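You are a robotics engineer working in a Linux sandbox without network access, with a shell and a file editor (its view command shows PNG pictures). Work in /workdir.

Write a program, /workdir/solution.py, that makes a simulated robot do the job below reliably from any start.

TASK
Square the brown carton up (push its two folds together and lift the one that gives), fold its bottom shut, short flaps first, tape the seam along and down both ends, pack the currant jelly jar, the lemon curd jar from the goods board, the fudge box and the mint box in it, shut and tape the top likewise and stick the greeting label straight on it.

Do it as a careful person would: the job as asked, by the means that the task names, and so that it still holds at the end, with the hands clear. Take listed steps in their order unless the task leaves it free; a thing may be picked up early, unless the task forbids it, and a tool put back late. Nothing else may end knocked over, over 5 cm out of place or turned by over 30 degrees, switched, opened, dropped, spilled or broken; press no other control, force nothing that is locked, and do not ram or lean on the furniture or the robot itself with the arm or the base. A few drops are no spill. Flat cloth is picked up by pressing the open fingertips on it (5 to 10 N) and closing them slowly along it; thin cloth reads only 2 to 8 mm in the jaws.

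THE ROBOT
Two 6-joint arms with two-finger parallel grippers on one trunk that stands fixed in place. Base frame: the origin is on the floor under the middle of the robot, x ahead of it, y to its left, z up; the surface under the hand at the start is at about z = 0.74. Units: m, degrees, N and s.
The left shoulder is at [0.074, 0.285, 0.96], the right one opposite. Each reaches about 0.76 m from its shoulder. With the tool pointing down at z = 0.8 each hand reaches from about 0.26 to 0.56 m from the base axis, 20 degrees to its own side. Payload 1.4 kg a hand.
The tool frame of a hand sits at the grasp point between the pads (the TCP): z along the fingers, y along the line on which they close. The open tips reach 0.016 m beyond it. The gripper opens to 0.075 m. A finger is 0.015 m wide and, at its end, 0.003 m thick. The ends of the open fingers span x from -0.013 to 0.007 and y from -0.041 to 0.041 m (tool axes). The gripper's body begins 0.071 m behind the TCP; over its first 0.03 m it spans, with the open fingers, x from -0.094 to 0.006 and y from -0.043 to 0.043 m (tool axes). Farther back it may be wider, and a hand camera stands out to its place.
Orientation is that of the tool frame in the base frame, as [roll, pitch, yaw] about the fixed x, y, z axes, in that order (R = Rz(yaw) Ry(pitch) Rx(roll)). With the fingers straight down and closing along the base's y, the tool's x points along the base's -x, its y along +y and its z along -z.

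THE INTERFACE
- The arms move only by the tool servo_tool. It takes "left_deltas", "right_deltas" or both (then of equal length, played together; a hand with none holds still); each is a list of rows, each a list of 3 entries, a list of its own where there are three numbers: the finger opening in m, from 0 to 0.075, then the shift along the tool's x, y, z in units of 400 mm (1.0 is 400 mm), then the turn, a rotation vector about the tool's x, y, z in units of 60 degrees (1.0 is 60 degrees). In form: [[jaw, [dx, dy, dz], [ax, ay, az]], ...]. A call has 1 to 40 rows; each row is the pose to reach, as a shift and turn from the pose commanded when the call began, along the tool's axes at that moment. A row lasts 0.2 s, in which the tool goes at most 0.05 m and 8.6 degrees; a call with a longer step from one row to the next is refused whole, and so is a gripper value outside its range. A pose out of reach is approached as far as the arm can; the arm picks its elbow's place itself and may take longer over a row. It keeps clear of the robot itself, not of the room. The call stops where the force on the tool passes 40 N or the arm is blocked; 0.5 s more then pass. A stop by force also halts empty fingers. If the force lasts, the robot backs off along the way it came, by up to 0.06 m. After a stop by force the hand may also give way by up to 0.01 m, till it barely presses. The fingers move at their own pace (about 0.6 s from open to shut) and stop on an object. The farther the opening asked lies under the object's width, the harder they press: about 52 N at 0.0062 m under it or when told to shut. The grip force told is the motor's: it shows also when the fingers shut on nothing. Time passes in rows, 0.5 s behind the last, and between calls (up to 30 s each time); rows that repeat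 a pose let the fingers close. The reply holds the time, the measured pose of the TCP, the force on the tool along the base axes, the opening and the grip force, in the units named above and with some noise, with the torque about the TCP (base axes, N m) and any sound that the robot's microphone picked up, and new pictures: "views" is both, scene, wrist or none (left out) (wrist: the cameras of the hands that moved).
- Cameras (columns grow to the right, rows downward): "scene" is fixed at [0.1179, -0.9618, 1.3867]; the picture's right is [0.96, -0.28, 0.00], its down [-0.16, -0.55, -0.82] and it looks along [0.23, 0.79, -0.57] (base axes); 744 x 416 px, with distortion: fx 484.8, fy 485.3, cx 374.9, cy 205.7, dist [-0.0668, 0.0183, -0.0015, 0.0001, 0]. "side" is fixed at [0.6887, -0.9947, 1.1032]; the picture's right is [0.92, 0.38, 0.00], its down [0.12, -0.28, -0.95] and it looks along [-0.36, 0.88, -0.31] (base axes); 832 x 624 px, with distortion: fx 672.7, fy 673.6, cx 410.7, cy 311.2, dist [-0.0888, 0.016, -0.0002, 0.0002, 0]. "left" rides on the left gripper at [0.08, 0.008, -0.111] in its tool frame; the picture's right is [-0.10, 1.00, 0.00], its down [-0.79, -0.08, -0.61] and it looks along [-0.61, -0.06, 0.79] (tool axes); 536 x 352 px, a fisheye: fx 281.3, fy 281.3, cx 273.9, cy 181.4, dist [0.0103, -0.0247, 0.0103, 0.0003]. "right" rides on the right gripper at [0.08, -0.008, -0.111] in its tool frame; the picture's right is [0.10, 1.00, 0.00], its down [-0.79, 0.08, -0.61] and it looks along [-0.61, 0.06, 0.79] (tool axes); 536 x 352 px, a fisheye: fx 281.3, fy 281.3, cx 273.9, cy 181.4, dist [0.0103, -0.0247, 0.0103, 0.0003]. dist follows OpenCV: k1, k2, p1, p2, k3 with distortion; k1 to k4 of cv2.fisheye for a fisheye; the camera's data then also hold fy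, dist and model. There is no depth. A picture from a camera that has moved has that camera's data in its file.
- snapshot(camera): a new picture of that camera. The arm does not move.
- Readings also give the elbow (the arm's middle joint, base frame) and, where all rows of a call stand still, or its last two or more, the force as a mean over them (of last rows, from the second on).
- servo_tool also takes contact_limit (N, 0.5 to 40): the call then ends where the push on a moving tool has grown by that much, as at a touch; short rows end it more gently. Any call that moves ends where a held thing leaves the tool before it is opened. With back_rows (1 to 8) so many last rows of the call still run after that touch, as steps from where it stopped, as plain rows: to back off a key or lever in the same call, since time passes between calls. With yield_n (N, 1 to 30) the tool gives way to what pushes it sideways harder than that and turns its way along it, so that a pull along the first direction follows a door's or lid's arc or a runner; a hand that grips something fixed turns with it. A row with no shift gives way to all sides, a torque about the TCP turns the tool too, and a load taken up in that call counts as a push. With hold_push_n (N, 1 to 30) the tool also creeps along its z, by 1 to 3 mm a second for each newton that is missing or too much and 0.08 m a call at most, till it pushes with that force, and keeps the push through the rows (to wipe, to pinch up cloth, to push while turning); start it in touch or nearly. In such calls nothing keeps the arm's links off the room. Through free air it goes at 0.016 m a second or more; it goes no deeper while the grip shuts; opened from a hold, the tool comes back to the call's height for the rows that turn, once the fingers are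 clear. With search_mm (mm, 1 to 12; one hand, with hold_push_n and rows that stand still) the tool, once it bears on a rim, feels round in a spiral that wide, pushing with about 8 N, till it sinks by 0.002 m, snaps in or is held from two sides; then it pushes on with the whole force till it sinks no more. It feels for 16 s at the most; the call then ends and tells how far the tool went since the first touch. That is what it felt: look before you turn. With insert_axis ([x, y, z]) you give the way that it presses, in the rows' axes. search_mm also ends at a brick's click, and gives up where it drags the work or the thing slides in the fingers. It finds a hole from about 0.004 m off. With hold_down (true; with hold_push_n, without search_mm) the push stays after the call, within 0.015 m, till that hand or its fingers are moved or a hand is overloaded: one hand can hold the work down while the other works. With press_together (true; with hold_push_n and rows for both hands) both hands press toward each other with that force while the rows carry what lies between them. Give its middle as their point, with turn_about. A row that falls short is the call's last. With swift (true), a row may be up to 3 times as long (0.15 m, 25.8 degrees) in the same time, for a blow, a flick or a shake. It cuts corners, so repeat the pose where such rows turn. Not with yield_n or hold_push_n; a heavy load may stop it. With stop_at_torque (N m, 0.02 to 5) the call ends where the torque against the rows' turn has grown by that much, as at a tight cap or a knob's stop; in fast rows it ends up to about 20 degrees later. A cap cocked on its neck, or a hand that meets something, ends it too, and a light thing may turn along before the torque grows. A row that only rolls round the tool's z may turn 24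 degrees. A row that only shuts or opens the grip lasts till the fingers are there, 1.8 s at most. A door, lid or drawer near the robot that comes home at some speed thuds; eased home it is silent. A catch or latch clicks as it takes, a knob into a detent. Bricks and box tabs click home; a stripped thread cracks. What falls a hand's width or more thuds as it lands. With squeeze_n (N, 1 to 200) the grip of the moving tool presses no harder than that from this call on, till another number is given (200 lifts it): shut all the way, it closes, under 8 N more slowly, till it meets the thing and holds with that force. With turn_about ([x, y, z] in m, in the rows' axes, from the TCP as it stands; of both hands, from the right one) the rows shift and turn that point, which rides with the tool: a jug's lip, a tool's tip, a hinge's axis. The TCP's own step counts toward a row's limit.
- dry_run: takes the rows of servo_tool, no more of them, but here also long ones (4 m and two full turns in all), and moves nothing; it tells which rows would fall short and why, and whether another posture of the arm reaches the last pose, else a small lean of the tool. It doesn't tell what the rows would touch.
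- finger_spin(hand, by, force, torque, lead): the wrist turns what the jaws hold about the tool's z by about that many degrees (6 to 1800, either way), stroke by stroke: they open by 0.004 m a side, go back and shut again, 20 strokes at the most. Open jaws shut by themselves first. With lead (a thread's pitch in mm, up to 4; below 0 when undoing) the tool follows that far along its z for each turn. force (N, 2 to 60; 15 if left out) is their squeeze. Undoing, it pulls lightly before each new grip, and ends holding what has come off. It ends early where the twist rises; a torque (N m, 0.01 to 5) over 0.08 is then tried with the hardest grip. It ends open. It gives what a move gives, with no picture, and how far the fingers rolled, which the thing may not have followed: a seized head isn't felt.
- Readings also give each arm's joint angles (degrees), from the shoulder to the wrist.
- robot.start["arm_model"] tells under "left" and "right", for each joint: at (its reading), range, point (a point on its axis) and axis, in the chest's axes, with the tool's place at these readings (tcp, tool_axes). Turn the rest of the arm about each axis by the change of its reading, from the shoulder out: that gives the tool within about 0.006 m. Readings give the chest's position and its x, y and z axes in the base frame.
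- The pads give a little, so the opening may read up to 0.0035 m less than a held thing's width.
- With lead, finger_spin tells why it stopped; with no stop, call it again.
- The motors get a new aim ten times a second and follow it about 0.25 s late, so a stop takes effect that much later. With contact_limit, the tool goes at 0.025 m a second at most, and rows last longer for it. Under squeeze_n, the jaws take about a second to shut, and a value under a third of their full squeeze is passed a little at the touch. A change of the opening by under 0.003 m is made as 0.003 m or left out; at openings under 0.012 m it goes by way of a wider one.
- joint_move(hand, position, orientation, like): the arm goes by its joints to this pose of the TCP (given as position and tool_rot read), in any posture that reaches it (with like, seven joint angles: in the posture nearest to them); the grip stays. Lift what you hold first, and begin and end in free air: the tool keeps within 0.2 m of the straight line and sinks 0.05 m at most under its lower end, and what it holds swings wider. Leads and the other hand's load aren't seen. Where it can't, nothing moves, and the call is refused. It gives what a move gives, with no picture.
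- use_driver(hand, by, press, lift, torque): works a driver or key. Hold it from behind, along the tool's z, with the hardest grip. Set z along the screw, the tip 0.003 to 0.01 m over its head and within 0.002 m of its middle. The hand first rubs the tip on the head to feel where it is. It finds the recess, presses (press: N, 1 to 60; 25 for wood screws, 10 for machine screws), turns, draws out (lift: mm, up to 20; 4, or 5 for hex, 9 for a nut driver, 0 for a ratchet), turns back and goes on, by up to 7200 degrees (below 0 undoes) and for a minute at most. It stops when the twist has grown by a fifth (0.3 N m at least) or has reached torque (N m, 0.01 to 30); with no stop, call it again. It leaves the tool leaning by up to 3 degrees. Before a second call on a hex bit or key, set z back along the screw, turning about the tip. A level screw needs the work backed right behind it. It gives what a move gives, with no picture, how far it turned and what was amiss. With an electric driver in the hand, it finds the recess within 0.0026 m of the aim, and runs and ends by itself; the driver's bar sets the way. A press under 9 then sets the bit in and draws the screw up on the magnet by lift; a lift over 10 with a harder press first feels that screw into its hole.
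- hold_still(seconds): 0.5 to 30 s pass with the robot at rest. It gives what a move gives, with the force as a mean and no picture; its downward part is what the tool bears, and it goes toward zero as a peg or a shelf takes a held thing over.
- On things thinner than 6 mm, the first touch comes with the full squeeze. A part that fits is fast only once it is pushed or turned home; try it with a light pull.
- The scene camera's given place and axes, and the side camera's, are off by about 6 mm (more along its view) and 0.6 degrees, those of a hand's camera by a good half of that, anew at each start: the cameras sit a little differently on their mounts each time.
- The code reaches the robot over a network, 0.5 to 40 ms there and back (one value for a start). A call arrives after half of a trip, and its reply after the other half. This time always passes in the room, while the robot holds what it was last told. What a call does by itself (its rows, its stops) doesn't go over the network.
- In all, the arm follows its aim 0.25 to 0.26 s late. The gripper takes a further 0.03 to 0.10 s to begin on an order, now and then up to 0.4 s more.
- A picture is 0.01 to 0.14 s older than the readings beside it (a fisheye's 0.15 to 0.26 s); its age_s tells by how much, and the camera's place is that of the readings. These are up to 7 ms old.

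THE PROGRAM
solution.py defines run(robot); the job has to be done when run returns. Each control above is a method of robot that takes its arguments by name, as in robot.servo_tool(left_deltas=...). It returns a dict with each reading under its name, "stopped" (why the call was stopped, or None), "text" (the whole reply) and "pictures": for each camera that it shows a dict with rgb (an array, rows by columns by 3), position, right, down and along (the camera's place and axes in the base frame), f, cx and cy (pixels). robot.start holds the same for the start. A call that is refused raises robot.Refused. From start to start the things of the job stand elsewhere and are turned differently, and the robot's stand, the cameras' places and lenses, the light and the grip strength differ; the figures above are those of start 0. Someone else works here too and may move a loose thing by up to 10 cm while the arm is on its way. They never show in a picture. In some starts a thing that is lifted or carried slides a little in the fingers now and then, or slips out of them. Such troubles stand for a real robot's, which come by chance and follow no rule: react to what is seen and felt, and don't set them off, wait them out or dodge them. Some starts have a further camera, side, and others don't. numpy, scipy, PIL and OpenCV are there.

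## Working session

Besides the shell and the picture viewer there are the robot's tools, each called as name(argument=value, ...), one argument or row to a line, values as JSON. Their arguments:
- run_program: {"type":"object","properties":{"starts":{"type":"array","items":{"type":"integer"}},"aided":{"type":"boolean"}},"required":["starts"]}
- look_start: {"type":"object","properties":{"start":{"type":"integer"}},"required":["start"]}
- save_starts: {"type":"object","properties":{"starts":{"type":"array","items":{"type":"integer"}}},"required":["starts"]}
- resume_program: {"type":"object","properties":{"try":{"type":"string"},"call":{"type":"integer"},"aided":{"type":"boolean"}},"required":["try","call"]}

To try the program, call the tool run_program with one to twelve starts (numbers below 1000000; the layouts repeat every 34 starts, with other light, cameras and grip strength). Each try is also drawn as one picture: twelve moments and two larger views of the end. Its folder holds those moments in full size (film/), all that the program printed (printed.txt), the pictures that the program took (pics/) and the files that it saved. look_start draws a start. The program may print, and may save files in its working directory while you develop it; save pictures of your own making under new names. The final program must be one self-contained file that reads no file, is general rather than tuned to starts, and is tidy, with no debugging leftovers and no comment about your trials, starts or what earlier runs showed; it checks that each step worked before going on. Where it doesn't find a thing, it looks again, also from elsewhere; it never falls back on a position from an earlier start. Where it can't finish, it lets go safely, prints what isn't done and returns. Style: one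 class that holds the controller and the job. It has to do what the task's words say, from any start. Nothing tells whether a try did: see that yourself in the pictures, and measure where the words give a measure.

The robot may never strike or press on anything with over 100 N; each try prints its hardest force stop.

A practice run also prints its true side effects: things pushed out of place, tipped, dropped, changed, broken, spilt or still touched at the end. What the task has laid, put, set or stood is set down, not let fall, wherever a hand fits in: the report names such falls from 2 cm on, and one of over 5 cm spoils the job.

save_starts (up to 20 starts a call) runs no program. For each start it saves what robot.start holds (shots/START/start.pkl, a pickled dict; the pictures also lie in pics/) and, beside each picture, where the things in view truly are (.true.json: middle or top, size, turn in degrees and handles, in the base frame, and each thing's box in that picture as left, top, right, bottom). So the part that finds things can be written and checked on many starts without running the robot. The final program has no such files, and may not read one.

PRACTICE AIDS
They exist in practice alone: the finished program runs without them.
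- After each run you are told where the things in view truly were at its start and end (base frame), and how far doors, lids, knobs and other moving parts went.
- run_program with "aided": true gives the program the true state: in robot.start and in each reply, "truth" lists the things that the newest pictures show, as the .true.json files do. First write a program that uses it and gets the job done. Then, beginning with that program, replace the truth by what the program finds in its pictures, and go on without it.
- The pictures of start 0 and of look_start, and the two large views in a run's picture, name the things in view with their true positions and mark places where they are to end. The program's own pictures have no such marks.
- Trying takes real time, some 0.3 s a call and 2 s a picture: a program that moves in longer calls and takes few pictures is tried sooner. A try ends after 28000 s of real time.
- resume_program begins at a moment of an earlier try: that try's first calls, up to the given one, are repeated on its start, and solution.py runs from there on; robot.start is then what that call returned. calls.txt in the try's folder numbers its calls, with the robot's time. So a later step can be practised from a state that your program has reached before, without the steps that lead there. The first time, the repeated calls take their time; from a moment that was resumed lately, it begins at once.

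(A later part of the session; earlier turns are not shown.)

run_program(
  starts=[65,52,68,78],
  aided=true,
)

```text
start 65: the program ran to its end; ended at 1469 s after 663 calls; force stops 0; side effects: none; picture: runs/086_start65/film.png
truly, at the start (base frame, m): brown carton middle [0.529, -0.105, 0.742], turned -98.0 degrees; currant jelly jar middle [0.498, 0.108, 0.784], turned 101.0 degrees; brown carton inside top [0.485, -0.099, 0.818], turned -98.0 degrees; lemon curd jar middle [0.481, 0.196, 0.784], turned 101.0 degrees; fudge box middle [0.592, 0.127, 0.769], turned 101.0 degrees; mint box middle [0.574, 0.215, 0.769], turned 101.0 degrees; greeting label middle [0.751, 0.132, 0.815], turned -87.0 degrees; brown carton left bottom flap middle [0.449, -0.064, 0.748], turned to 0.0 degrees (shut 90.0, open 0.0); brown carton front bottom flap middle [0.441, -0.093, 0.742], turned to 0.0 degrees (shut 90.0, open 0.0); brown carton back bottom flap middle [0.421, -0.241, 0.751], turned to 0.0 degrees (shut 90.0, open 0.0); brown carton right bottom flap middle [0.42, -0.272, 0.744], turned to -0.0 degrees (shut 90.0, open 0.0); brown carton left wall middle [0.533, -0.075, 0.748], turned to 2.0 degrees (shut 90.0, open 0.0); brown carton back wall middle [0.509, -0.254, 0.751], turned to 178.0 degrees (shut 90.0, open 0.0); brown carton left top flap middle [0.617, -0.087, 0.748], turned to 0.0 degrees (shut 90.0, open 0.0); brown carton front top flap middle [0.617, -0.117, 0.742], turned to 0.0 degrees (shut 90.0, open 0.0); goods board middle [0.536, 0.161, 0.744], turned 101.0 degrees
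truly, at the end (base frame, m): brown carton middle [0.403, -0.253, 0.792], turned 132.0 degrees; currant jelly jar middle [0.504, -0.255, 0.783], turned 131.0 degrees; brown carton inside top [0.46, -0.201, 0.748], turned 132.0 degrees; lemon curd jar middle [0.434, -0.23, 0.779], turned 72.0 degrees; fudge box middle [0.445, -0.122, 0.768], turned 40.0 degrees; mint box middle [0.397, -0.172, 0.768], turned 42.0 degrees; greeting label middle [0.446, -0.214, 0.845], turned -138.0 degrees; brown carton front top flap middle [0.432, -0.227, 0.843], turned to 90.1 degrees (shut 90.0, open 0.0); brown carton left top flap middle [0.505, -0.252, 0.839], turned to 89.8 degrees (shut 90.0, open 0.0); brown carton left wall middle [0.531, -0.28, 0.792], turned to 89.2 degrees (shut 90.0, open 0.0); red tape gun middle [0.604, -0.492, 0.769], turned -2.0 degrees; brown carton front bottom flap middle [0.432, -0.227, 0.742], turned to 90.0 degrees (shut 90.0, open 0.0); brown carton left bottom flap middle [0.505, -0.252, 0.745], turned to 89.7 degrees (shut 90.0, open 0.0); brown carton back top flap middle [0.488, -0.174, 0.843], turned to 90.1 degrees (shut 90.0, open 0.0); brown carton right top flap middle [0.414, -0.149, 0.839], turned to 89.8 degrees (shut 90.0, open 0.0); goods board middle [0.536, 0.161, 0.744], turned 101.0 degrees
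truly, parts that move: brown carton left bottom flap turns from 90 (shut) to 0 (open) degrees: 0 at the start, -2.1 to 129.4 on the way, 89.7 at the end; brown carton front bottom flap turns from 90 (shut) to 0 (open) degrees: 0 at the start, -16.6 to 90.3 on the way, 90 at the end; brown carton back bottom flap turns from 90 (shut) to 0 (open) degrees: 0 at the start, -1.4 to 90.3 on the way, 90 at the end; brown carton right bottom flap turns from 90 (shut) to 0 (open) degrees: -0 at the start, -1.7 to 131.4 on the way, 89.7 at the end; brown carton left wall turns from 90 (shut) to 0 (open) degrees: 2 at the start, 2 to 133 on the way, 89.2 at the end; brown carton back wall turns from 90 (shut) to 0 (open) degrees: 178 at the start, 47 to 178 on the way, 90.8 at the end; brown carton left top flap turns from 90 (shut) to 0 (open) degrees: 0 at the start, 0 to 106 on the way, 89.8 at the end; brown carton front top flap turns from 90 (shut) to 0 (open) degrees: 0 at the start, 0 to 90.3 on the way, 90.1 at the end
[29] 36s flat [513 -176 746] -98 err [-6 4 -0] [-0 0 0] shear 88/88 fit 0.00 
[57] 111s pin_and_swing(2) [523 -125 815] -98 err [-6 3 0] [-0 0 -0] shear 17/18 fit 0.60 
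[71] 157s carry(2) [445 -137 867] 146 err [-4 3 1] [0 -0 0] shear 16/15 fit 0.71 
[83] 198s crease:1696 r[470 -190 945] e[-0 -0 0] o0/0 r0 w29.0 STOP None
[173] 435s shove(2) [431 -149 867] 139 err [-4 3 1] [-0 0 -1] shear 4/2 fit 0.66 bl84/88 br84/88 bf45/40 bb43/45
[210] 508s gauge n310 hub [-0 0 -2] turn 1.0 roller [-0 0 -3] truth centre[1 8 -3] handle[-127 -17 25]
[230] 538s gauge n310 hub [-0 1 2] turn -1.0 roller [-0 1 3] truth centre[-1 7 -3] handle[-127 -18 27]
[258] 590s gauge n310 hub [-0 -1 -2] turn 1.0 roller [-0 -1 -3] truth centre[2 4 -2] handle[-124 -19 26]
[268] 613s tape(2) [432 -151 867] 139 err [-2 2 1] [-0 0 -0] shear 4/2 fit 0.42 bl90/90 br90/90 bf90/90 bb90/90
[281] 643s shove(2) [445 -196 867] 112 err [-4 1 1] [0 -0 -0] shear 4/2 fit 0.68 bl90/90 br90/90 bf90/90 bb90/90
[295] 670s turn_over(2) [477 -184 818] 111 err [-4 3 -0] [0 -0 0] shear 4/2 fit 0.49 
[309] 698s turn_over(2) [505 -170 793] 108 err [-4 6 0] [0 0 -1] shear 4/2 fit 0.46 
[321] 737s shove(2) [449 -194 793] 129 err [-4 6 0] [-0 0 -2] shear 4/2 fit 0.53 
[353] 808s found currant jelly jar [487 -253] err [-7 3] 0
[389] 886s found lemon curd jar [417 -227] err [-10 4] 0
[427] 960s found fudge box [431 -121] err [-6 4] 1
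[462] 1028s found mint box [386 -167] err [-6 4] 0
[542] 1254s gauge n302 hub [-0 1 -2] turn 1.0 roller [-0 1 -3] truth centre[-2 7 -1] handle[-129 -16 28]
[553] 1272s gauge n302 hub [6 -0 -2] turn 1.0 roller [6 0 -3] truth centre[-1 8 -0] handle[-128 -16 28]
[601] 1354s gauge n302 hub [1 -1 2] turn -1.0 roller [1 -1 3] truth centre[-1 3 -1] handle[-128 -20 28]
[611] 1376s tape(2) [453 -196 793] 132 err [-7 5 1] [-0 -0 -0] shear 2/1 fit 0.54 tl90/90 tr90/90 tf90/90 tb90/90
[661] 1466s found tape gun [634 -480] err [-4 6] 0

start 52: the program ran to its end; ended at 1674 s after 736 calls; force stops 0; side effects: none; picture: runs/086_start52/film.png
truly, at the start (base frame, m): brown carton middle [0.398, -0.11, 0.742], turned 161.0 degrees; currant jelly jar middle [0.272, 0.146, 0.784], turned 109.0 degrees; brown carton inside top [0.412, -0.068, 0.818], turned 161.0 degrees; lemon curd jar middle [0.243, 0.232, 0.784], turned 109.0 degrees; fudge box middle [0.362, 0.177, 0.769], turned 109.0 degrees; mint box middle [0.333, 0.262, 0.769], turned 109.0 degrees; greeting label middle [0.567, 0.206, 0.815], turned -103.0 degrees; brown carton back wall middle [0.256, -0.062, 0.751], turned to 178.0 degrees (shut 90.0, open 0.0); brown carton back top flap middle [0.227, -0.146, 0.751], turned to 0.0 degrees (shut 90.0, open 0.0); brown carton left wall middle [0.426, -0.12, 0.748], turned to 2.0 degrees (shut 90.0, open 0.0); brown carton front top flap middle [0.369, -0.195, 0.742], turned to 0.0 degrees (shut 90.0, open 0.0); brown carton back bottom flap middle [0.284, 0.022, 0.751], turned to 0.0 degrees (shut 90.0, open 0.0); brown carton left top flap middle [0.399, -0.201, 0.748], turned to 0.0 degrees (shut 90.0, open 0.0); brown carton front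 bottom flap middle [0.426, -0.026, 0.742], turned to 0.0 degrees (shut 90.0, open 0.0); brown carton left bottom flap middle [0.453, -0.04, 0.748], turned to 0.0 degrees (shut 90.0, open 0.0); brown carton right bottom flap middle [0.255, 0.028, 0.744], turned to -0.0 degrees (shut 90.0, open 0.0)
truly, at the end (base frame, m): brown carton middle [0.38, -0.254, 0.792], turned 129.0 degrees; currant jelly jar middle [0.48, -0.263, 0.783], turned -87.0 degrees; brown carton inside top [0.439, -0.206, 0.748], turned 129.0 degrees; lemon curd jar middle [0.411, -0.232, 0.781], turned 67.0 degrees; fudge box middle [0.428, -0.126, 0.768], turned -143.0 degrees; mint box middle [0.378, -0.173, 0.768], turned -142.0 degrees; greeting label middle [0.425, -0.221, 0.845], turned -140.0 degrees; red tape gun middle [0.42, -0.426, 0.769], turned -4.0 degrees; brown carton front top flap middle [0.41, -0.23, 0.843], turned to 90.1 degrees (shut 90.0, open 0.0); brown carton left top flap middle [0.482, -0.258, 0.839], turned to 89.8 degrees (shut 90.0, open 0.0); brown carton left wall middle [0.507, -0.287, 0.792], turned to 89.1 degrees (shut 90.0, open 0.0); goods board middle [0.302, 0.204, 0.744], turned 109.0 degrees; brown carton front bottom flap middle [0.41, -0.23, 0.742], turned to 90.0 degrees (shut 90.0, open 0.0); brown carton left bottom flap middle [0.482, -0.258, 0.745], turned to 89.7 degrees (shut 90.0, open 0.0); brown carton back top flap middle [0.468, -0.179, 0.843], turned to 90.1 degrees (shut 90.0, open 0.0); label feeder middle [0.592, 0.2, 0.777], turned -103.0 degrees
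truly, parts that move: brown carton back wall turns from 90 (shut) to 0 (open) degrees: 178 at the start, 45.9 to 178 on the way, 90.9 at the end; brown carton back top flap turns from 90 (shut) to 0 (open) degrees: 0 at the start, -0.8 to 90.3 on the way, 90.1 at the end; brown carton left wall turns from 90 (shut) to 0 (open) degrees: 2 at the start, 2 to 134.1 on the way, 89.1 at the end; brown carton front top flap turns from 90 (shut) to 0 (open) degrees: 0 at the start, 0 to 90.3 on the way, 90.1 at the end; brown carton back bottom flap turns from 90 (shut) to 0 (open) degrees: 0 at the start, -1 to 90.3 on the way, 90 at the end; brown carton left top flap turns from 90 (shut) to 0 (open) degrees: 0 at the start, 0 to 106.5 on the way, 89.8 at the end; brown carton front bottom flap turns from 90 (shut) to 0 (open) degrees: 0 at the start, -9 to 90.3 on the way, 90 at the end; brown carton left bottom flap turns from 90 (shut) to 0 (open) degrees: 0 at the start, -4.8 to 132.7 on the way, 89.7 at the end
 
[91] 179s pin_and_swing(2) [454 -80 815] -132 err [-2 0 -0] [0 0 -0] shear 17/16 fit 0.59 
[105] 227s carry(2) [429 -150 867] 142 err [-1 1 1] [0 -0 -0] shear 10/11 fit 0.55 
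[261] 600s tape(2) [438 -142 867] 138 err [0 0 1] [0 -0 1] shear 2/1 fit 0.49 bl90/90 br90/90 bf90/90 bb90/90
[273] 628s shove(2) [435 -188 867] 120 err [-1 0 1] [0 -0 0] shear 2/1 fit 0.66 bl90/90 br90/90 bf90/90 bb90/90
[287] 656s turn_over(2) [466 -171 818] 120 err [-2 -1 -0] [0 -0 -0] shear 2/1 fit 0.65 
[303] 692s turn_over(2) [497 -159 793] 118 err [-1 -1 0] [-0 0 0] shear 2/1 fit 0.52 
[313] 717s pinch:2094 l[372 -113 770] e[1 -1 1] o1/0 r0 w0.0 r[500 -296 772] e[-1 -0 0] o1/0 r0 w0.0 STOP None
[319] 728s shove(2) [438 -205 793] 125 err [-2 -1 0] [-0 0 -1] shear 2/1 fit 0.49 
[337] 782s found currant jelly jar [473 -266] err [-2 -1] 0
[358] 826s confirm lemon curd jar 1 fit 0.18 NO err[14 58] 0
[361] 829s confirm lemon curd jar 1 fit 0.24 NO err[14 58] 0
[363] 833s confirm lemon curd jar 2 fit 0.14 NO err[14 58] 0
[363] 833s found lemon curd jar [275 -3] err [-1 0] 0
[370] 848s TROUBLE packing the lemon curd jar Unfinished('the lemon curd jar has slipped out of the right hand') ['<lambda>:2343', 'pack:2248', 'lift:1865', 'line:603', 'play:75', 'play:515', 'send:542', 'lose:557']
[380] 865s recover(2) [437 -203 793] 125 err [-2 1 0] [-0 0 -0] shear 2/1 fit 0.64 
[387] 881s found lemon curd jar [267 -1] err [-1 -0] 0
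[404] 923s found lemon curd jar [408 -230] err [-3 3] 0
[441] 1009s found fudge box [431 -124] err [-2 1] 0
[453] 1035s TROUBLE packing the mint box Unfinished('the mint box has slipped out of the left hand') ['<lambda>:2343', 'pack:2248', 'lift:1865', 'line:603', 'play:75', 'play:515', 'send:542', 'lose:557']
[463] 1051s recover(2) [437 -203 793] 126 err [-2 1 0] [-0 0 -0] shear 2/1 fit 0.66 
[468] 1058s found mint box [332 262] err [-3 -0] 0
[488] 1108s lower_in(1) [438 -202 793] 125 err [-2 3 1] [-0 0 -1] shear 2/1 fit 0.45 
[498] 1129s found mint box [378 -169] err [-2 0] 0
[599] 1414s pinch:2094 l[366 -117 771] e[1 -1 1] o2/0 r0 w0.0 r[507 -292 768] e[0 -1 -0] o1/0 r0 w0.0 STOP None
[605] 1428s shove(2) [438 -205 793] 130 err [-1 -0 0] [0 -0 0] shear 0/1 fit 0.53 tl84/87 tr84/87 tf44/44 tb43/42
[679] 1568s gauge n319 hub [4 -1 -2] turn 1.0 roller [4 -1 -3] truth centre[-4 -0 -1] handle[-131 -24 28]
[689] 1592s tape(2) [438 -206 793] 129 err [-1 -0 1] [-0 -0 0] shear 0/1 fit 0.53 tl90/90 tr90/90 tf90/90 tb90/90
[734] 1670s found tape gun [456 -419] err [2 2] 1

start 68: the program ran to its end; ended at 1621 s after 702 calls; force stops 0; side effects: none; picture: runs/086_start68/film.png
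truly, at the start (base frame, m): brown carton middle [0.391, -0.289, 0.742], turned -108.0 degrees; currant jelly jar middle [0.303, 0.062, 0.784], turned -64.0 degrees; brown carton inside top [0.348, -0.275, 0.818], turned -108.0 degrees; lemon curd jar middle [0.342, -0.019, 0.784], turned -64.0 degrees; fudge box middle [0.217, 0.021, 0.769], turned -64.0 degrees; mint box middle [0.257, -0.06, 0.769], turned -64.0 degrees; greeting label middle [0.549, 0.003, 0.815], turned -98.0 degrees; goods board middle [0.28, 0.001, 0.744], turned -64.0 degrees; brown carton left bottom flap middle [0.319, -0.234, 0.748], turned to 0.0 degrees (shut 90.0, open 0.0); brown carton front bottom flap middle [0.306, -0.262, 0.742], turned to 0.0 degrees (shut 90.0, open 0.0); brown carton left wall middle [0.4, -0.261, 0.748], turned to 2.0 degrees (shut 90.0, open 0.0); brown carton back bottom flap middle [0.26, -0.404, 0.751], turned to 0.0 degrees (shut 90.0, open 0.0); brown carton left top flap middle [0.481, -0.287, 0.748], turned to 0.0 degrees (shut 90.0, open 0.0); brown carton front top flap middle [0.475, -0.317, 0.742], turned to 0.0 degrees (shut 90.0, open 0.0); brown carton back wall middle [0.344, -0.432, 0.751], turned to 178.0 degrees (shut 90.0, open 0.0); brown carton right bottom flap middle [0.254, -0.434, 0.744], turned to -0.0 degrees (shut 90.0, open 0.0)
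truly, at the end (base frame, m): brown carton middle [0.322, -0.28, 0.792], turned 128.0 degrees; currant jelly jar middle [0.423, -0.29, 0.783], turned -31.0 degrees; brown carton inside top [0.383, -0.233, 0.748], turned 128.0 degrees; lemon curd jar middle [0.354, -0.26, 0.781], turned -108.0 degrees; fudge box middle [0.374, -0.154, 0.768], turned -143.0 degrees; mint box middle [0.323, -0.2, 0.768], turned -142.0 degrees; greeting label middle [0.365, -0.243, 0.845], turned -142.0 degrees; red tape gun middle [0.371, -0.633, 0.769], turned 17.0 degrees; brown carton left top flap middle [0.424, -0.286, 0.839], turned to 89.8 degrees (shut 90.0, open 0.0); brown carton front top flap middle [0.352, -0.256, 0.843], turned to 90.1 degrees (shut 90.0, open 0.0); brown carton left wall middle [0.448, -0.316, 0.792], turned to 89.1 degrees (shut 90.0, open 0.0); brown carton back top flap middle [0.412, -0.207, 0.843], turned to 90.0 degrees (shut 90.0, open 0.0); brown carton left bottom flap middle [0.424, -0.286, 0.745], turned to 89.7 degrees (shut 90.0, open 0.0); brown carton front bottom flap middle [0.352, -0.256, 0.742], turned to 90.0 degrees (shut 90.0, open 0.0); brown carton right top flap middle [0.34, -0.177, 0.839], turned to 89.8 degrees (shut 90.0, open 0.0); brown carton back wall middle [0.442, -0.183, 0.792], turned to 90.9 degrees (shut 90.0, open 0.0)
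truly, parts that move: brown carton left bottom flap turns from 90 (shut) to 0 (open) degrees: 0 at the start, -4.7 to 128.4 on the way, 89.7 at the end; brown carton front bottom flap turns from 90 (shut) to 0 (open) degrees: 0 at the start, -4.4 to 90.3 on the way, 90 at the end; brown carton left wall turns from 90 (shut) to 0 (open) degrees: 2 at the start, 2 to 135 on the way, 89.1 at the end; brown carton back bottom flap turns from 90 (shut) to 0 (open) degrees: 0 at the start, -1.2 to 90.3 on the way, 90 at the end; brown carton left top flap turns from 90 (shut) to 0 (open) degrees: 0 at the start, 0 to 106.5 on the way, 89.8 at the end; brown carton front top flap turns from 90 (shut) to 0 (open) degrees: 0 at the start, -0.7 to 90.2 on the way, 90.1 at the end; brown carton back wall turns from 90 (shut) to 0 (open) degrees: 178 at the start, 45 to 178 on the way, 90.9 at the end; brown carton right bottom flap turns from 90 (shut) to 0 (open) degrees: -0 at the start, -0.2 to 131.3 on the way, 89.7 at the end
r 13/14 fit 0.49 
[85] 186s carry(2) [388 -240 867] 129 err [2 -2 1] [0 -0 -0] shear 9/10 fit 0.61 
[149] 386s fold(2) [396 -236 867] 123 err [2 -3 1] [0 -0 -0] shear 2/2 fit 0.45 bl84/88 br84/88 bf45/40 bb43/45
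[161] 421s shove(2) [380 -247 867] 128 err [1 -3 1] [0 -0 -0] shear 2/2 fit 0.56 bl84/88 br84/88 bf45/40 bb43/45
[187] 468s TROUBLE taping its bottom Unfinished('the tape gun has slipped out of the right hand') ['<lambda>:2341', 'tape:2046', 'take_gun:1826', 'lift:1865', 'line:603', 'play:75', 'play:515', 'send:542', 'lose:557']
[197] 484s recover(2) [381 -247 867] 128 err [3 -2 1] [0 -0 -0] shear 2/2 fit 0.72 bl84/88 br84/88 bf41/40 bb45/45
[202] 495s found tape gun [327 -625] err [3 1] 1
[216] 529s gauge n397 hub [-0 1 -5] turn 3.0 roller [-0 1 -10] truth centre[-6 -4 -2] handle[-134 -28 27]
[236] 563s steady:1915 l[370 -220 923] e[0 1 -0] o1/0 r0 w0.0 STOP None
[239] 568s TROUBLE taping its bottom Unfinished('the carton gives way under the roller') ['<lambda>:2341', 'tape:2049', 'lay_tape:2010', 'tape_wall:1973', '<genexpr>:1973', 'stamp:1952', 'bear:1945']
[255] 605s recover(2) [346 -205 867] 131 err [3 -3 1] [0 -0 1] shear 2/1 fit 0.68 bl90/90 br90/90 bf90/90 bb90/90
[269] 634s shove(2) [382 -245 867] 128 err [3 -3 1] [0 -0 0] shear 2/1 fit 0.65 bl90/90 br90/90 bf90/90 bb90/90
[339] 775s tape(2) [385 -246 867] 129 err [3 -3 1] [0 -0 0] shear 2/1 fit 0.59 bl90/90 br90/90 bf90/90 bb90/90
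[351] 806s shove(2) [388 -240 867] 119 err [2 -4 1] [0 -0 0] shear 2/1 fit 0.49 bl90/90 br90/90 bf90/90 bb90/90
[367] 846s turn_over(2) [419 -224 818] 119 err [2 -3 -0] [0 -0 -0] shear 2/1 fit 0.61 
[382] 881s turn_over(2) [442 -213 793] 116 err [2 -3 0] [-0 0 -0] shear 2/1 fit 0.50 
[396] 914s shove(2) [389 -238 793] 105 err [2 -3 0] [-0 0 -1] shear 2/1 fit 0.56 
[414] 962s found currant jelly jar [406 -307] err [2 -4] 0
[438] 1017s found lemon curd jar [352 -255] err [-0 -1] 0
[463] 1078s found fudge box [407 -161] err [2 -1] 0
[487] 1134s found mint box [346 -187] err [2 -3] -1
[567] 1364s shove(2) [384 -234 793] 128 err [1 -2 0] [0 -0 -1] shear 2/1 fit 0.56 tl84/87 tr84/87 tf43/44 tb44/42
[581] 1403s gauge n394 hub [-1 1 -2] turn 1.0 roller [-1 1 -3] truth centre[-6 -4 -3] handle[-132 -28 25]
[640] 1505s gauge n394 hub [1 -1 2] turn -1.0 roller [1 -1 3] truth centre[-6 -4 -1] handle[-133 -27 28]
[650] 1528s tape(2) [384 -234 793] 128 err [1 -2 1] [-0 -0 -0] shear 2/1 fit 0.47 tl90/90 tr90/90 tf90/90 tb90/90
[700] 1617s found tape gun [403 -617] err [2 -1] 1

start 78: the program ran to its end; ended at 1547 s after 678 calls; force stops 0; side effects: none; picture: runs/086_start78/film.png
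truly, at the start (base frame, m): brown carton middle [0.568, -0.224, 0.742], turned -118.0 degrees; currant jelly jar middle [0.438, 0.148, 0.784], turned 26.0 degrees; brown carton inside top [0.529, -0.203, 0.818], turned -118.0 degrees; lemon curd jar middle [0.519, 0.187, 0.784], turned 26.0 degrees; fudge box middle [0.479, 0.062, 0.769], turned 26.0 degrees; mint box middle [0.56, 0.101, 0.769], turned 26.0 degrees; greeting label middle [0.74, 0.054, 0.815], turned -89.0 degrees; brown carton back bottom flap middle [0.419, -0.315, 0.751], turned to 0.0 degrees (shut 90.0, open 0.0); brown carton front bottom flap middle [0.49, -0.182, 0.742], turned to 0.0 degrees (shut 90.0, open 0.0); brown carton right bottom flap middle [0.408, -0.343, 0.744], turned to -0.0 degrees (shut 90.0, open 0.0); brown carton left bottom flap middle [0.507, -0.158, 0.748], turned to 0.0 degrees (shut 90.0, open 0.0); brown carton back wall middle [0.498, -0.356, 0.751], turned to 178.0 degrees (shut 90.0, open 0.0); brown carton right wall middle [0.483, -0.383, 0.744], turned to 2.0 degrees (shut 90.0, open 0.0); brown carton left wall middle [0.582, -0.198, 0.748], turned to 2.0 degrees (shut 90.0, open 0.0); brown carton back top flap middle [0.576, -0.398, 0.751], turned to 0.0 degrees (shut 90.0, open 0.0); brown carton right top flap middle [0.558, -0.423, 0.744], turned to -0.0 degrees (shut 90.0, open 0.0)
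truly, at the end (base frame, m): brown carton middle [0.509, -0.147, 0.792], turned -51.0 degrees; currant jelly jar middle [0.49, -0.254, 0.783], turned 45.0 degrees; brown carton inside top [0.449, -0.195, 0.748], turned -51.0 degrees; lemon curd jar middle [0.421, -0.227, 0.781], turned -1.0 degrees; fudge box middle [0.44, -0.12, 0.768], turned 36.0 degrees; mint box middle [0.392, -0.166, 0.768], turned 38.0 degrees; greeting label middle [0.433, -0.212, 0.845], turned -142.0 degrees; brown carton back wall middle [0.391, -0.245, 0.792], turned to 90.8 degrees (shut 90.0, open 0.0); brown carton back top flap middle [0.42, -0.221, 0.843], turned to 90.0 degrees (shut 90.0, open 0.0); brown carton right top flap middle [0.493, -0.25, 0.839], turned to 89.9 degrees (shut 90.0, open 0.0); brown carton right wall middle [0.517, -0.279, 0.792], turned to 89.2 degrees (shut 90.0, open 0.0); red tape gun middle [0.568, -0.601, 0.769], turned -1.0 degrees; brown carton right bottom flap middle [0.493, -0.25, 0.745], turned to 89.7 degrees (shut 90.0, open 0.0); brown carton back bottom flap middle [0.42, -0.221, 0.742], turned to 90.0 degrees (shut 90.0, open 0.0); brown carton front top flap middle [0.479, -0.171, 0.843], turned to 90.2 degrees (shut 90.0, open 0.0); brown carton left top flap middle [0.407, -0.143, 0.839], turned to 89.9 degrees (shut 90.0, open 0.0)
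truly, parts that move: brown carton back bottom flap turns from 90 (shut) to 0 (open) degrees: 0 at the start, -20.9 to 90.3 on the way, 90 at the end; brown carton front bottom flap turns from 90 (shut) to 0 (open) degrees: 0 at the start, -3.9 to 90.3 on the way, 90 at the end; brown carton right bottom flap turns from 90 (shut) to 0 (open) degrees: -0 at the start, -1.6 to 128.2 on the way, 89.7 at the end; brown carton left bottom flap turns from 90 (shut) to 0 (open) degrees: 0 at the start, 0 to 127.3 on the way, 89.7 at the end; brown carton back wall turns from 90 (shut) to 0 (open) degrees: 178 at the start, 45.9 to 178 on the way, 90.8 at the end; brown carton right wall turns from 90 (shut) to 0 (open) degrees: 2 at the start, 2 to 134.1 on the way, 89.2 at the end; brown carton left wall turns from 90 (shut) to 0 (open) degrees: 2 at the start, 2 to 134.1 on the way, 89.2 at the end; brown carton back top flap turns from 90 (shut) to 0 (open) degrees: 0 at the start, 0 to 90.3 on the way, 90 at the end
[29] 36s flat [529 -288 746] -118 err [-4 3 -0] [-0 0 1] shear 88/88 fit 0.00 
[58] 114s pin_and_swing(2) [555 -242 815] -118 err [-6 2 -0] [0 0 0] shear 17/17 fit 0.67 
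[72] 146s carry(2) [427 -185 867] -47 err [-5 0 1] [-0 0 0] shear 19/18 fit 0.77 
[100] 247s shove(2) [434 -185 867] 130 err [-7 2 1] [0 0 -1] shear 7/9 fit 0.59 bl47/48 bf0/-7
[190] 496s gauge n326 hub [-0 0 -5] turn 3.0 roller [-0 0 -10] truth centre[-2 5 -3] handle[-128 -19 25]
[250] 598s gauge n326 hub [-0 -1 -2] turn 1.0 roller [-0 -1 -3] truth centre[-0 2 -4] handle[-127 -20 23]
[261] 626s tape(2) [439 -176 867] 133 err [-5 2 1] [0 -0 0] shear 2/2 fit 0.63 br90/90 bl90/90 bb90/90 bf90/90
[275] 655s turn_over(2) [469 -152 818] 133 err [-5 2 0] [0 0 0] shear 2/2 fit 0.63 
[291] 691s turn_over(2) [491 -133 793] 132 err [-5 0 1] [0 0 1] shear 2/2 fit 0.63 
[304] 726s shove(2) [443 -193 793] 129 err [-6 2 1] [-0 0 -0] shear 2/2 fit 0.69 
[326] 773s TROUBLE packing the currant jelly jar Unfinished('the currant jelly jar has slipped out of the right hand') ['<lambda>:2343', 'pack:2248', 'lift:1865', 'line:603', 'play:75', 'play:515', 'send:542', 'lose:557']
[336] 791s recover(2) [444 -194 793] 131 err [-6 1 1] [0 -0 2] shear 2/2 fit 0.67 
[345] 811s found currant jelly jar [375 -21] err [-6 1] 0
[363] 853s found currant jelly jar [483 -252] err [-6 2] 0
[400] 932s found lemon curd jar [414 -227] err [-8 2] 0
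[439] 1016s found fudge box [433 -117] err [-6 2] 1
[476] 1095s found mint box [385 -164] err [-7 -0] 0
[558] 1333s gauge n309 hub [3 1 -8] turn 5.0 roller [3 1 -17] truth centre[-2 4 -3] handle[-129 -19 25]
[589] 1382s gauge n309 hub [-1 1 -2] turn 1.0 roller [-1 1 -3] truth centre[-1 4 -2] handle[-128 -20 25]
[618] 1436s gauge n309 hub [-0 -1 -2] turn 1.0 roller [-0 -1 -3] truth centre[0 2 -2] handle[-126 -20 23]
[628] 1459s tape(2) [443 -194 793] 129 err [-7 3 1] [-0 -0 0] shear 2/1 fit 0.54 tr90/90 tl90/90 tb90/90 tf90/90
[676] 1543s found tape gun [602 -592] err [1 3] 1
```

View /workdir/runs/086_start78/film.png

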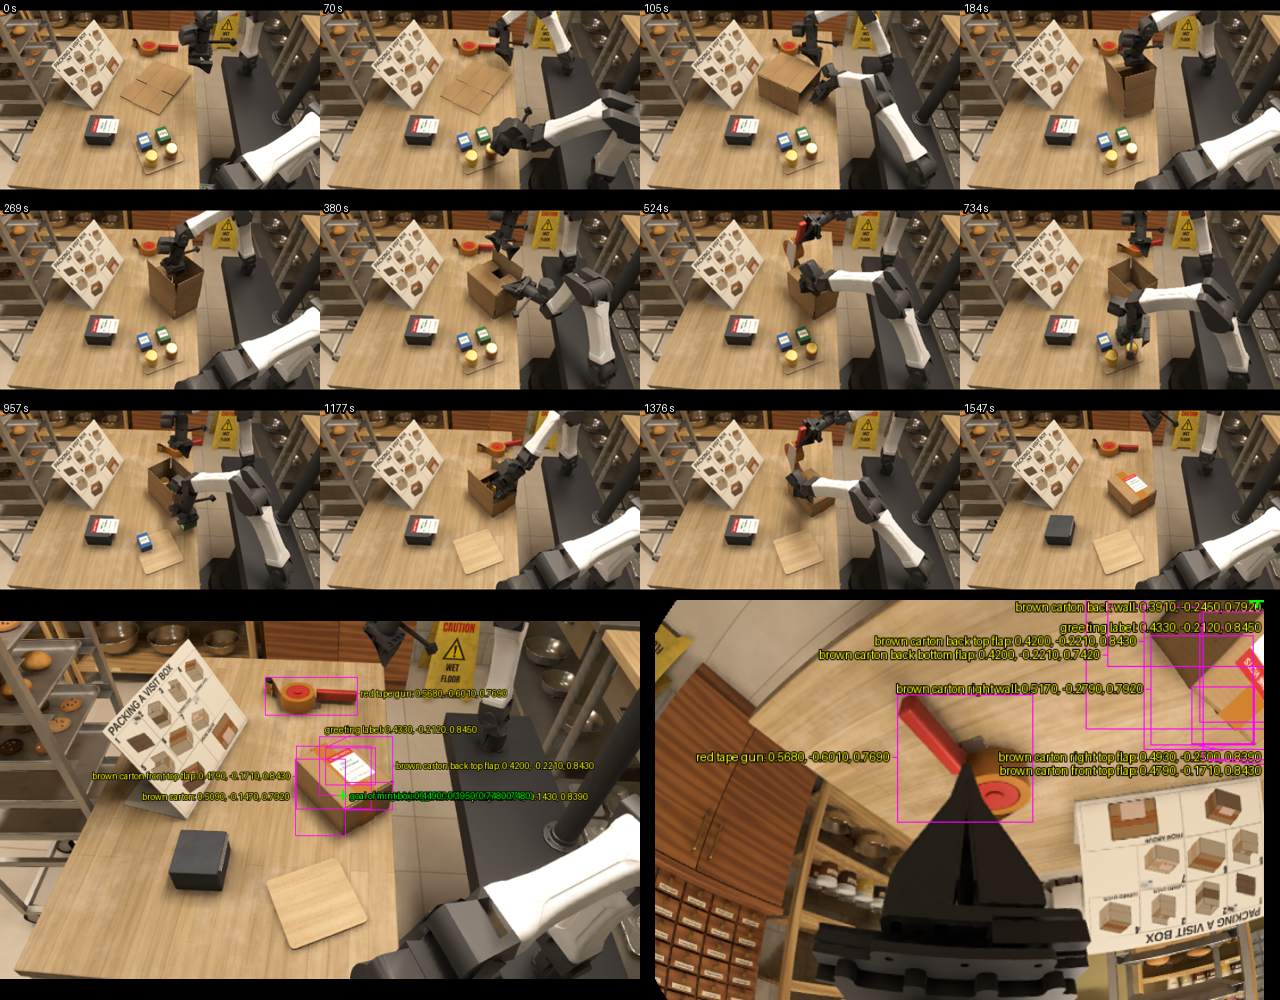

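```bash
cd /workdir; cp -r src tmp/src_086; for s in 65 52 68 78; do echo == $s; grep '^   ' runs/086_start$s/log.txt | grep -v "heard" | cut -c1-330 | head -12; done
```

```text
== 65
   [81] stopped in row 6 (right hand): the held thing left the tool; the commanded pose is now the measured one []
== 52
   [311] stopped in row 7 (left hand): the arm was blocked (hand on something outside); the commanded pose is now the measured one []
   [368] stopped in row 7 (right hand): the held thing left the tool; the commanded pose is now the measured one []
   [451] stopped in row 4 (left hand): the held thing left the tool; the commanded pose is now the measured one []
   [597] stopped in row 2 (left hand): the arm was blocked (hand on something outside); the commanded pose is now the measured one []
== 68
   [185] stopped in row 5 (right hand): the held thing left the tool; the commanded pose is now the measured one []
   [234] stopped in row 4 (left hand): the arm was blocked (hand on something outside); the commanded pose is now the measured one []
   [482] None ['the right forearm leant on something, up to 4 N']
   [483] None ['the right forearm leant on something, up to 5 N']
   [484] None ['the right forearm leant on something, up to 5 N']
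== 78
   [324] stopped in row 8 (right hand): the held thing left the tool; the commanded pose is now the measured one []
```

```bash
cd /workdir && for x in "52 311" "52 597" "68 234" "65 81"; do set -- $x; echo == $x; grep -n -B4 -A3 "^   \[$2\] stopped" runs/086_start$1/log.txt | cut -c1-200; done; grep -B3 -A2 "^   \[482\]" runs/086_start68/log.txt | cut -c1-200; cat src/78_turn.py
```

```text
== 52 311
276-[305] 705s pinch:2087 r[558 -273 774] e[1 -1 2] o3/0 r0 w0.0 
277-[308] 710s pinch:2089 l[446 -60 774] e[-0 1 1] o3/1 r1 w0.0 r[548 -256 768] e[-1 0 -4] o7/1 r1 w0.0 
278-[309] 712s pinch:2090 l[446 -60 773] e[0 2 -0] o46/9 r1 w0.0 r[546 -255 768] e[-3 1 -5] o42/9 r1 w0.0 
279-[310] 714s pinch:2094 l[411 -88 773] e[4 1 0] o57/10 r1 w0.0 r[524 -275 772] e[-1 -0 -1] o40/9 r0 w0.0 
280:   [311] stopped in row 7 (left hand): the arm was blocked (hand on something outside); the commanded pose is now the measured one []
281-[313] 717s pinch:2094 l[372 -113 770] e[1 -1 1] o1/0 r0 w0.0 r[500 -296 772] e[-1 -0 0] o1/0 r0 w0.0 STOP None
282-[314] 719s pinch:2096 l[372 -113 770] e[1 -1 0] o1/0 r0 w0.0 r[500 -296 772] e[-1 -0 0] o1/0 r0 w0.0 
283-[315] 720s pinch:2097 l[356 -101 769] e[-2 1 -4] o6/1 r0 w0.0 r[512 -308 774] e[0 -1 2] o3/1 r1 w0.0 
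== 52 597
539-[592] 1405s pinch:2087 r[511 -321 774] e[1 -0 1] o7/1 r0 w0.0 
540-[594] 1409s pinch:2089 l[384 -119 774] e[0 0 1] o4/1 r0 w0.0 r[499 -306 769] e[-1 -1 -3] o6/1 r0 w0.0 
541-[595] 1410s pinch:2090 l[385 -117 773] e[1 2 0] o53/10 r1 w0.0 r[499 -305 769] e[-1 1 -4] o32/7 r0 w0.0 
542-[596] 1411s pinch:2094 l[377 -118 773] e[3 2 1] o56/10 r0 w0.0 r[503 -298 769] e[-0 -0 -3] o35/8 r1 w0.0 
543:   [597] stopped in row 2 (left hand): the arm was blocked (hand on something outside); the commanded pose is now the measured one []
544-[599] 1414s pinch:2094 l[366 -117 771] e[1 -1 1] o2/0 r0 w0.0 r[507 -292 768] e[0 -1 -0] o1/0 r0 w0.0 STOP None
545-[600] 1415s pinch:2096 l[366 -117 771] e[1 -1 1] o2/0 r0 w0.0 r[507 -292 768] e[0 -1 -0] o1/0 r0 w0.0 
546-[601] 1416s pinch:2097 l[351 -105 769] e[-1 2 -4] o7/1 r1 w0.0 r[517 -302 773] e[-0 1 0] o2/1 r0 w0.0 
== 68 234
185-[228] 549s lay_tape:2007 r[468 -357 869] e[-3 2 -3] o35/9 r1 w21.8 
186-[231] 557s lay_tape:2008 l[409 -187 941] e[0 0 2] o8/1 r0 w0.0 
187-[232] 558s steady:1913 l[369 -216 931] e[-0 2 -1] o5/0 r0 w0.0 
188-[233] 559s steady:1914 l[368 -218 922] e[-1 1 2] o8/1 r0 w0.0 
189:   [234] stopped in row 4 (left hand): the arm was blocked (hand on something outside); the commanded pose is now the measured one []
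190-[236] 563s steady:1915 l[370 -220 923] e[0 1 -0] o1/0 r0 w0.0 STOP None
191-[237] 565s tape_wall:1973 r[457 -342 873] e[-1 -0 1] o33/9 r0 w21.8 
192-[238] 566s tape_wall:1973 l[370 -220 923] e[0 1 -0] o1/0 r0 w0.0 r[422 -302 861] e[-35 40 -11] o22/6 r9 w21.8 
== 65 81
57-[76] 169s crease:1686 r[533 -196 909] e[-1 1 -5] o28/7 r0 w2.6 
58-[77] 172s crease:1687 r[534 -198 912] e[0 -1 -2] o49/10 r1 w2.6 
59-[78] 173s crease:1692 r[469 -195 942] e[-0 -5 -4] o33/7 r1 w30.1 
60-[79] 179s crease:1693 r[504 -215 929] e[34 -24 41] o75/15 r12 w31.9 
61:   [81] stopped in row 6 (right hand): the held thing left the tool; the commanded pose is now the measured one []
62-[83] 198s crease:1696 r[470 -190 945] e[-0 -0 0] o0/0 r0 w29.0 STOP None
63-[84] 201s lookout:1204 l[346 -64 1033] e[-1 -0 1] o2/1 r0 w0.0 
64-[86] 204s lookout:1204 r[366 -232 1028] e[-0 0 -1] o2/1 r0 w0.0 
[479] 1122s lower_in:2219 r[345 -179 872] e[1 0 1] o2/1 r0 w49.6 
[480] 1124s lower_in:2221 r[344 -179 793] e[-0 -0 -0] o4/1 r0 w49.6 
[481] 1126s lower_in:2222 r[351 -177 783] e[7 2 5] o12/2 r2 w49.6 
   [482] None ['the right forearm leant on something, up to 4 N']
[482] 1126s lower_in:2228 r[352 -177 783] e[8 2 4] o13/3 r2 w49.6 
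   [483] None ['the right forearm leant on something, up to 5 N']

    # ------------------------------------------------------------------ moving the taped carton

    def plan_pinch(self, middles, alongs, half=0.11):
        """Fingertip poses on two opposite walls, leaning enough to grip, that follow a way of the point between them."""
        plan = SimpleNamespace(worth=np.inf, tools={}, middles=middles, alongs=alongs)
        turn, roll, lean = options(np.arange(-90, 91, 7.5), [1, -1], np.radians([48, 53]))
        bulk = block(pose(np.mean(middles, 0), aim(UP, alongs[len(alongs) // 2])), [2 * half - 0.004, 0.3, 0.26])
        for hand in HANDS:
            inward = SIDE[hand] * np.array(alongs)
            down = spin(0, turn) @ -UP
            axes = aim(np.outer(np.cos(lean), EX) + np.sin(lean)[:, None] * down, roll[:, None] * np.cross(down, EX))
            tools = tip_at(middles - half * inward, aim(UP, inward) @ axes[:, None])
            tools = np.concatenate([shifted(tools[:, :1], -0.018 * inward[0]), tools, shifted(tools[:, -1:], -0.018 * inward[-1])], 1)
            best, worth = self.choose(hand, tools, 0.00002 * np.abs(turn) + 0.02 * lean, 0.01, jaw=0, skip=FINGERTIPS,
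                                      ignore=("carton",) + self.packed, other=False, extra=[bulk])
            plan.tools[hand], plan.worth = tools[best], min(plan.worth, worth)
        return plan

    def pinch(self, plan):
        """Press a fingertip on each of two walls and move the carton by them."""
        tools, middles, alongs = self.feasible(plan, "hold the carton by its walls").tools, plan.middles, plan.alongs
        self.make_way("left", tools["left"])
        for hand in HANDS:
            self.go(hand, tools[hand][0], 0)
        self.settle(*HANDS)
        self.line(*(tools[h][1] for h in HANDS), speed=0.02)
        self.lean(**{h: 7 * SIDE[h] * alongs[0] for h in HANDS})
        for k in range(1, len(middles)):
            lift = 0.5 * UP * (middles[k][2] > middles[k - 1][2] - 0.001)
            friction = {h: 0.3 * len(self.packed) * unit((tools[h][k + 1] - tools[h][k])[:3, 3] + 1e-9) for h in HANDS}
            self.line(*(tools[h][k + 1] for h in HANDS), speed=0.04,
                      push={h: 7 * SIDE[h] * alongs[k] + lift + friction[h] for h in HANDS})
        self.lean(left=0 * UP, right=0 * UP)
        self.line(*(tools[h][-1] for h in HANDS), speed=0.04)

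    def shove(self, target):
        """Slide the standing carton toward a frame, turning it by 30 degrees at most."""
        frame = self.at["carton"]
        turn = np.clip(wrap(heading(target[:3, 0]) - heading(frame[:3, 0]), 180), -30, 30)
        goal = pose(np.r_[target[:2, 3], frame[2, 3]], spin(2, turn) @ frame[:3, :3])
        plans = []
        for share, (axis, half) in itertools.product((1, 0.7, 0.4), ((0, 0.11), (1, 0.08))):
            if abs(frame[2, axis]) < 0.2:
                way = np.array([blend(frame, goal, t * share) for t in (0, 0.5, 1)])
                along = unit(way[:, :3, axis] * np.sign(frame[1, axis]) * [1, 1, 0])
                plan = self.plan_pinch(way[:, :3, 3] - 0.02 * abs(frame[2, 2]) * UP, along, half)
                plans.append((min(plan.worth, 0.002) + 0.015 * share - 0.001 * axis, plan, way[-1]))
        _, plan, goal = max(plans, key=lambda entry: entry[0])
        self.pinch(plan)
        self.inspect(goal)

    @staticmethod
    def tipped(frame, quarters):
        """The frame of the carton with a shut bottom after quarter turns about its seam."""
        axes = frame[:3, :3] @ spin(0, 90 * quarters)
        return pose(np.r_[frame[:2, 3], TABLE + (0.127, WIDTH / 2 + CARD, SHUT)[round(axes[2, 2]) + 1]], axes)

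    def turn_over(self):
        """Stand the carton on its bottom: lifted by its ends off the middle, it tips over one edge and then the next."""
        for attempt in range(7):
            frame, home = self.at["carton"], self.work_places("top")[0][0]
            if frame[2, 2] > 0.9:
                return self.bring("top")
            along = unit(frame[:3, 0] * np.sign(frame[1, 0]) * [1, 1, 0])
            if frame[2, 2] < -0.9:
                onward, pivot, edge, carry = np.cross(along, UP), (-0.052, -0.008), (0.0785, -0.127), 0.08
            else:
                onward, pivot, edge, carry = -frame[:3, 2], (-0.038, -0.022), (SHUT, -0.0785), 0.045
            arm = np.subtract(edge, pivot)
            start = frame[:3, 3] + pivot[0] * onward + pivot[1] * UP
            high, low = TABLE + np.hypot(*arm) + 0.01, TABLE + arm[0]
            way = [(0, start[2]), ((carry - 0.05) / 2, high), (carry - 0.05, high), (carry, (high + low) / 2), (carry, low - 0.002)]
            plan = self.plan_pinch(np.array([np.r_[start[:2] + ahead * onward[:2], z] for ahead, z in way]), [along] * len(way))
            if plan.worth < 0.003 or np.linalg.norm((frame - home)[:2, 3]) > 0.08:
                self.shove(pose(home[:3, 3], spin(2, 112)))
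                continue
            self.pinch(plan)
            quarter = round(np.cross(UP, onward) @ frame[:3, 0])
            frame = shifted(frame, (carry + pivot[0] - pivot[1]) * onward)
            self.inspect(self.tipped(frame, quarter), otherwise=[self.tipped(frame, k * quarter) for k in (0, 2, 3)])
        raise Unfinished("the carton does not turn over")
```

```bash
cd /workdir && ls runs/086_start65/film | tail -4; python3 - <<'EOF'
import cv2,glob,numpy as np
ims=[]
for s in (65,52,68,78):
    fs=sorted(glob.glob(f'/workdir/runs/086_start{s}/pics/*_right.png')+glob.glob(f'/workdir/runs/086_start{s}/pics/*_left.png'))
    ims+= [cv2.imread(f) for f in fs[-6:-3]]
cv2.imwrite('/workdir/tmp/m1.png',np.vstack([np.hstack(ims[i:i+3]) for i in range(0,12,3)]))
EOF
```

```text
08_879s.png
09_1087s.png
10_1273s.png
11_1469s.png
```

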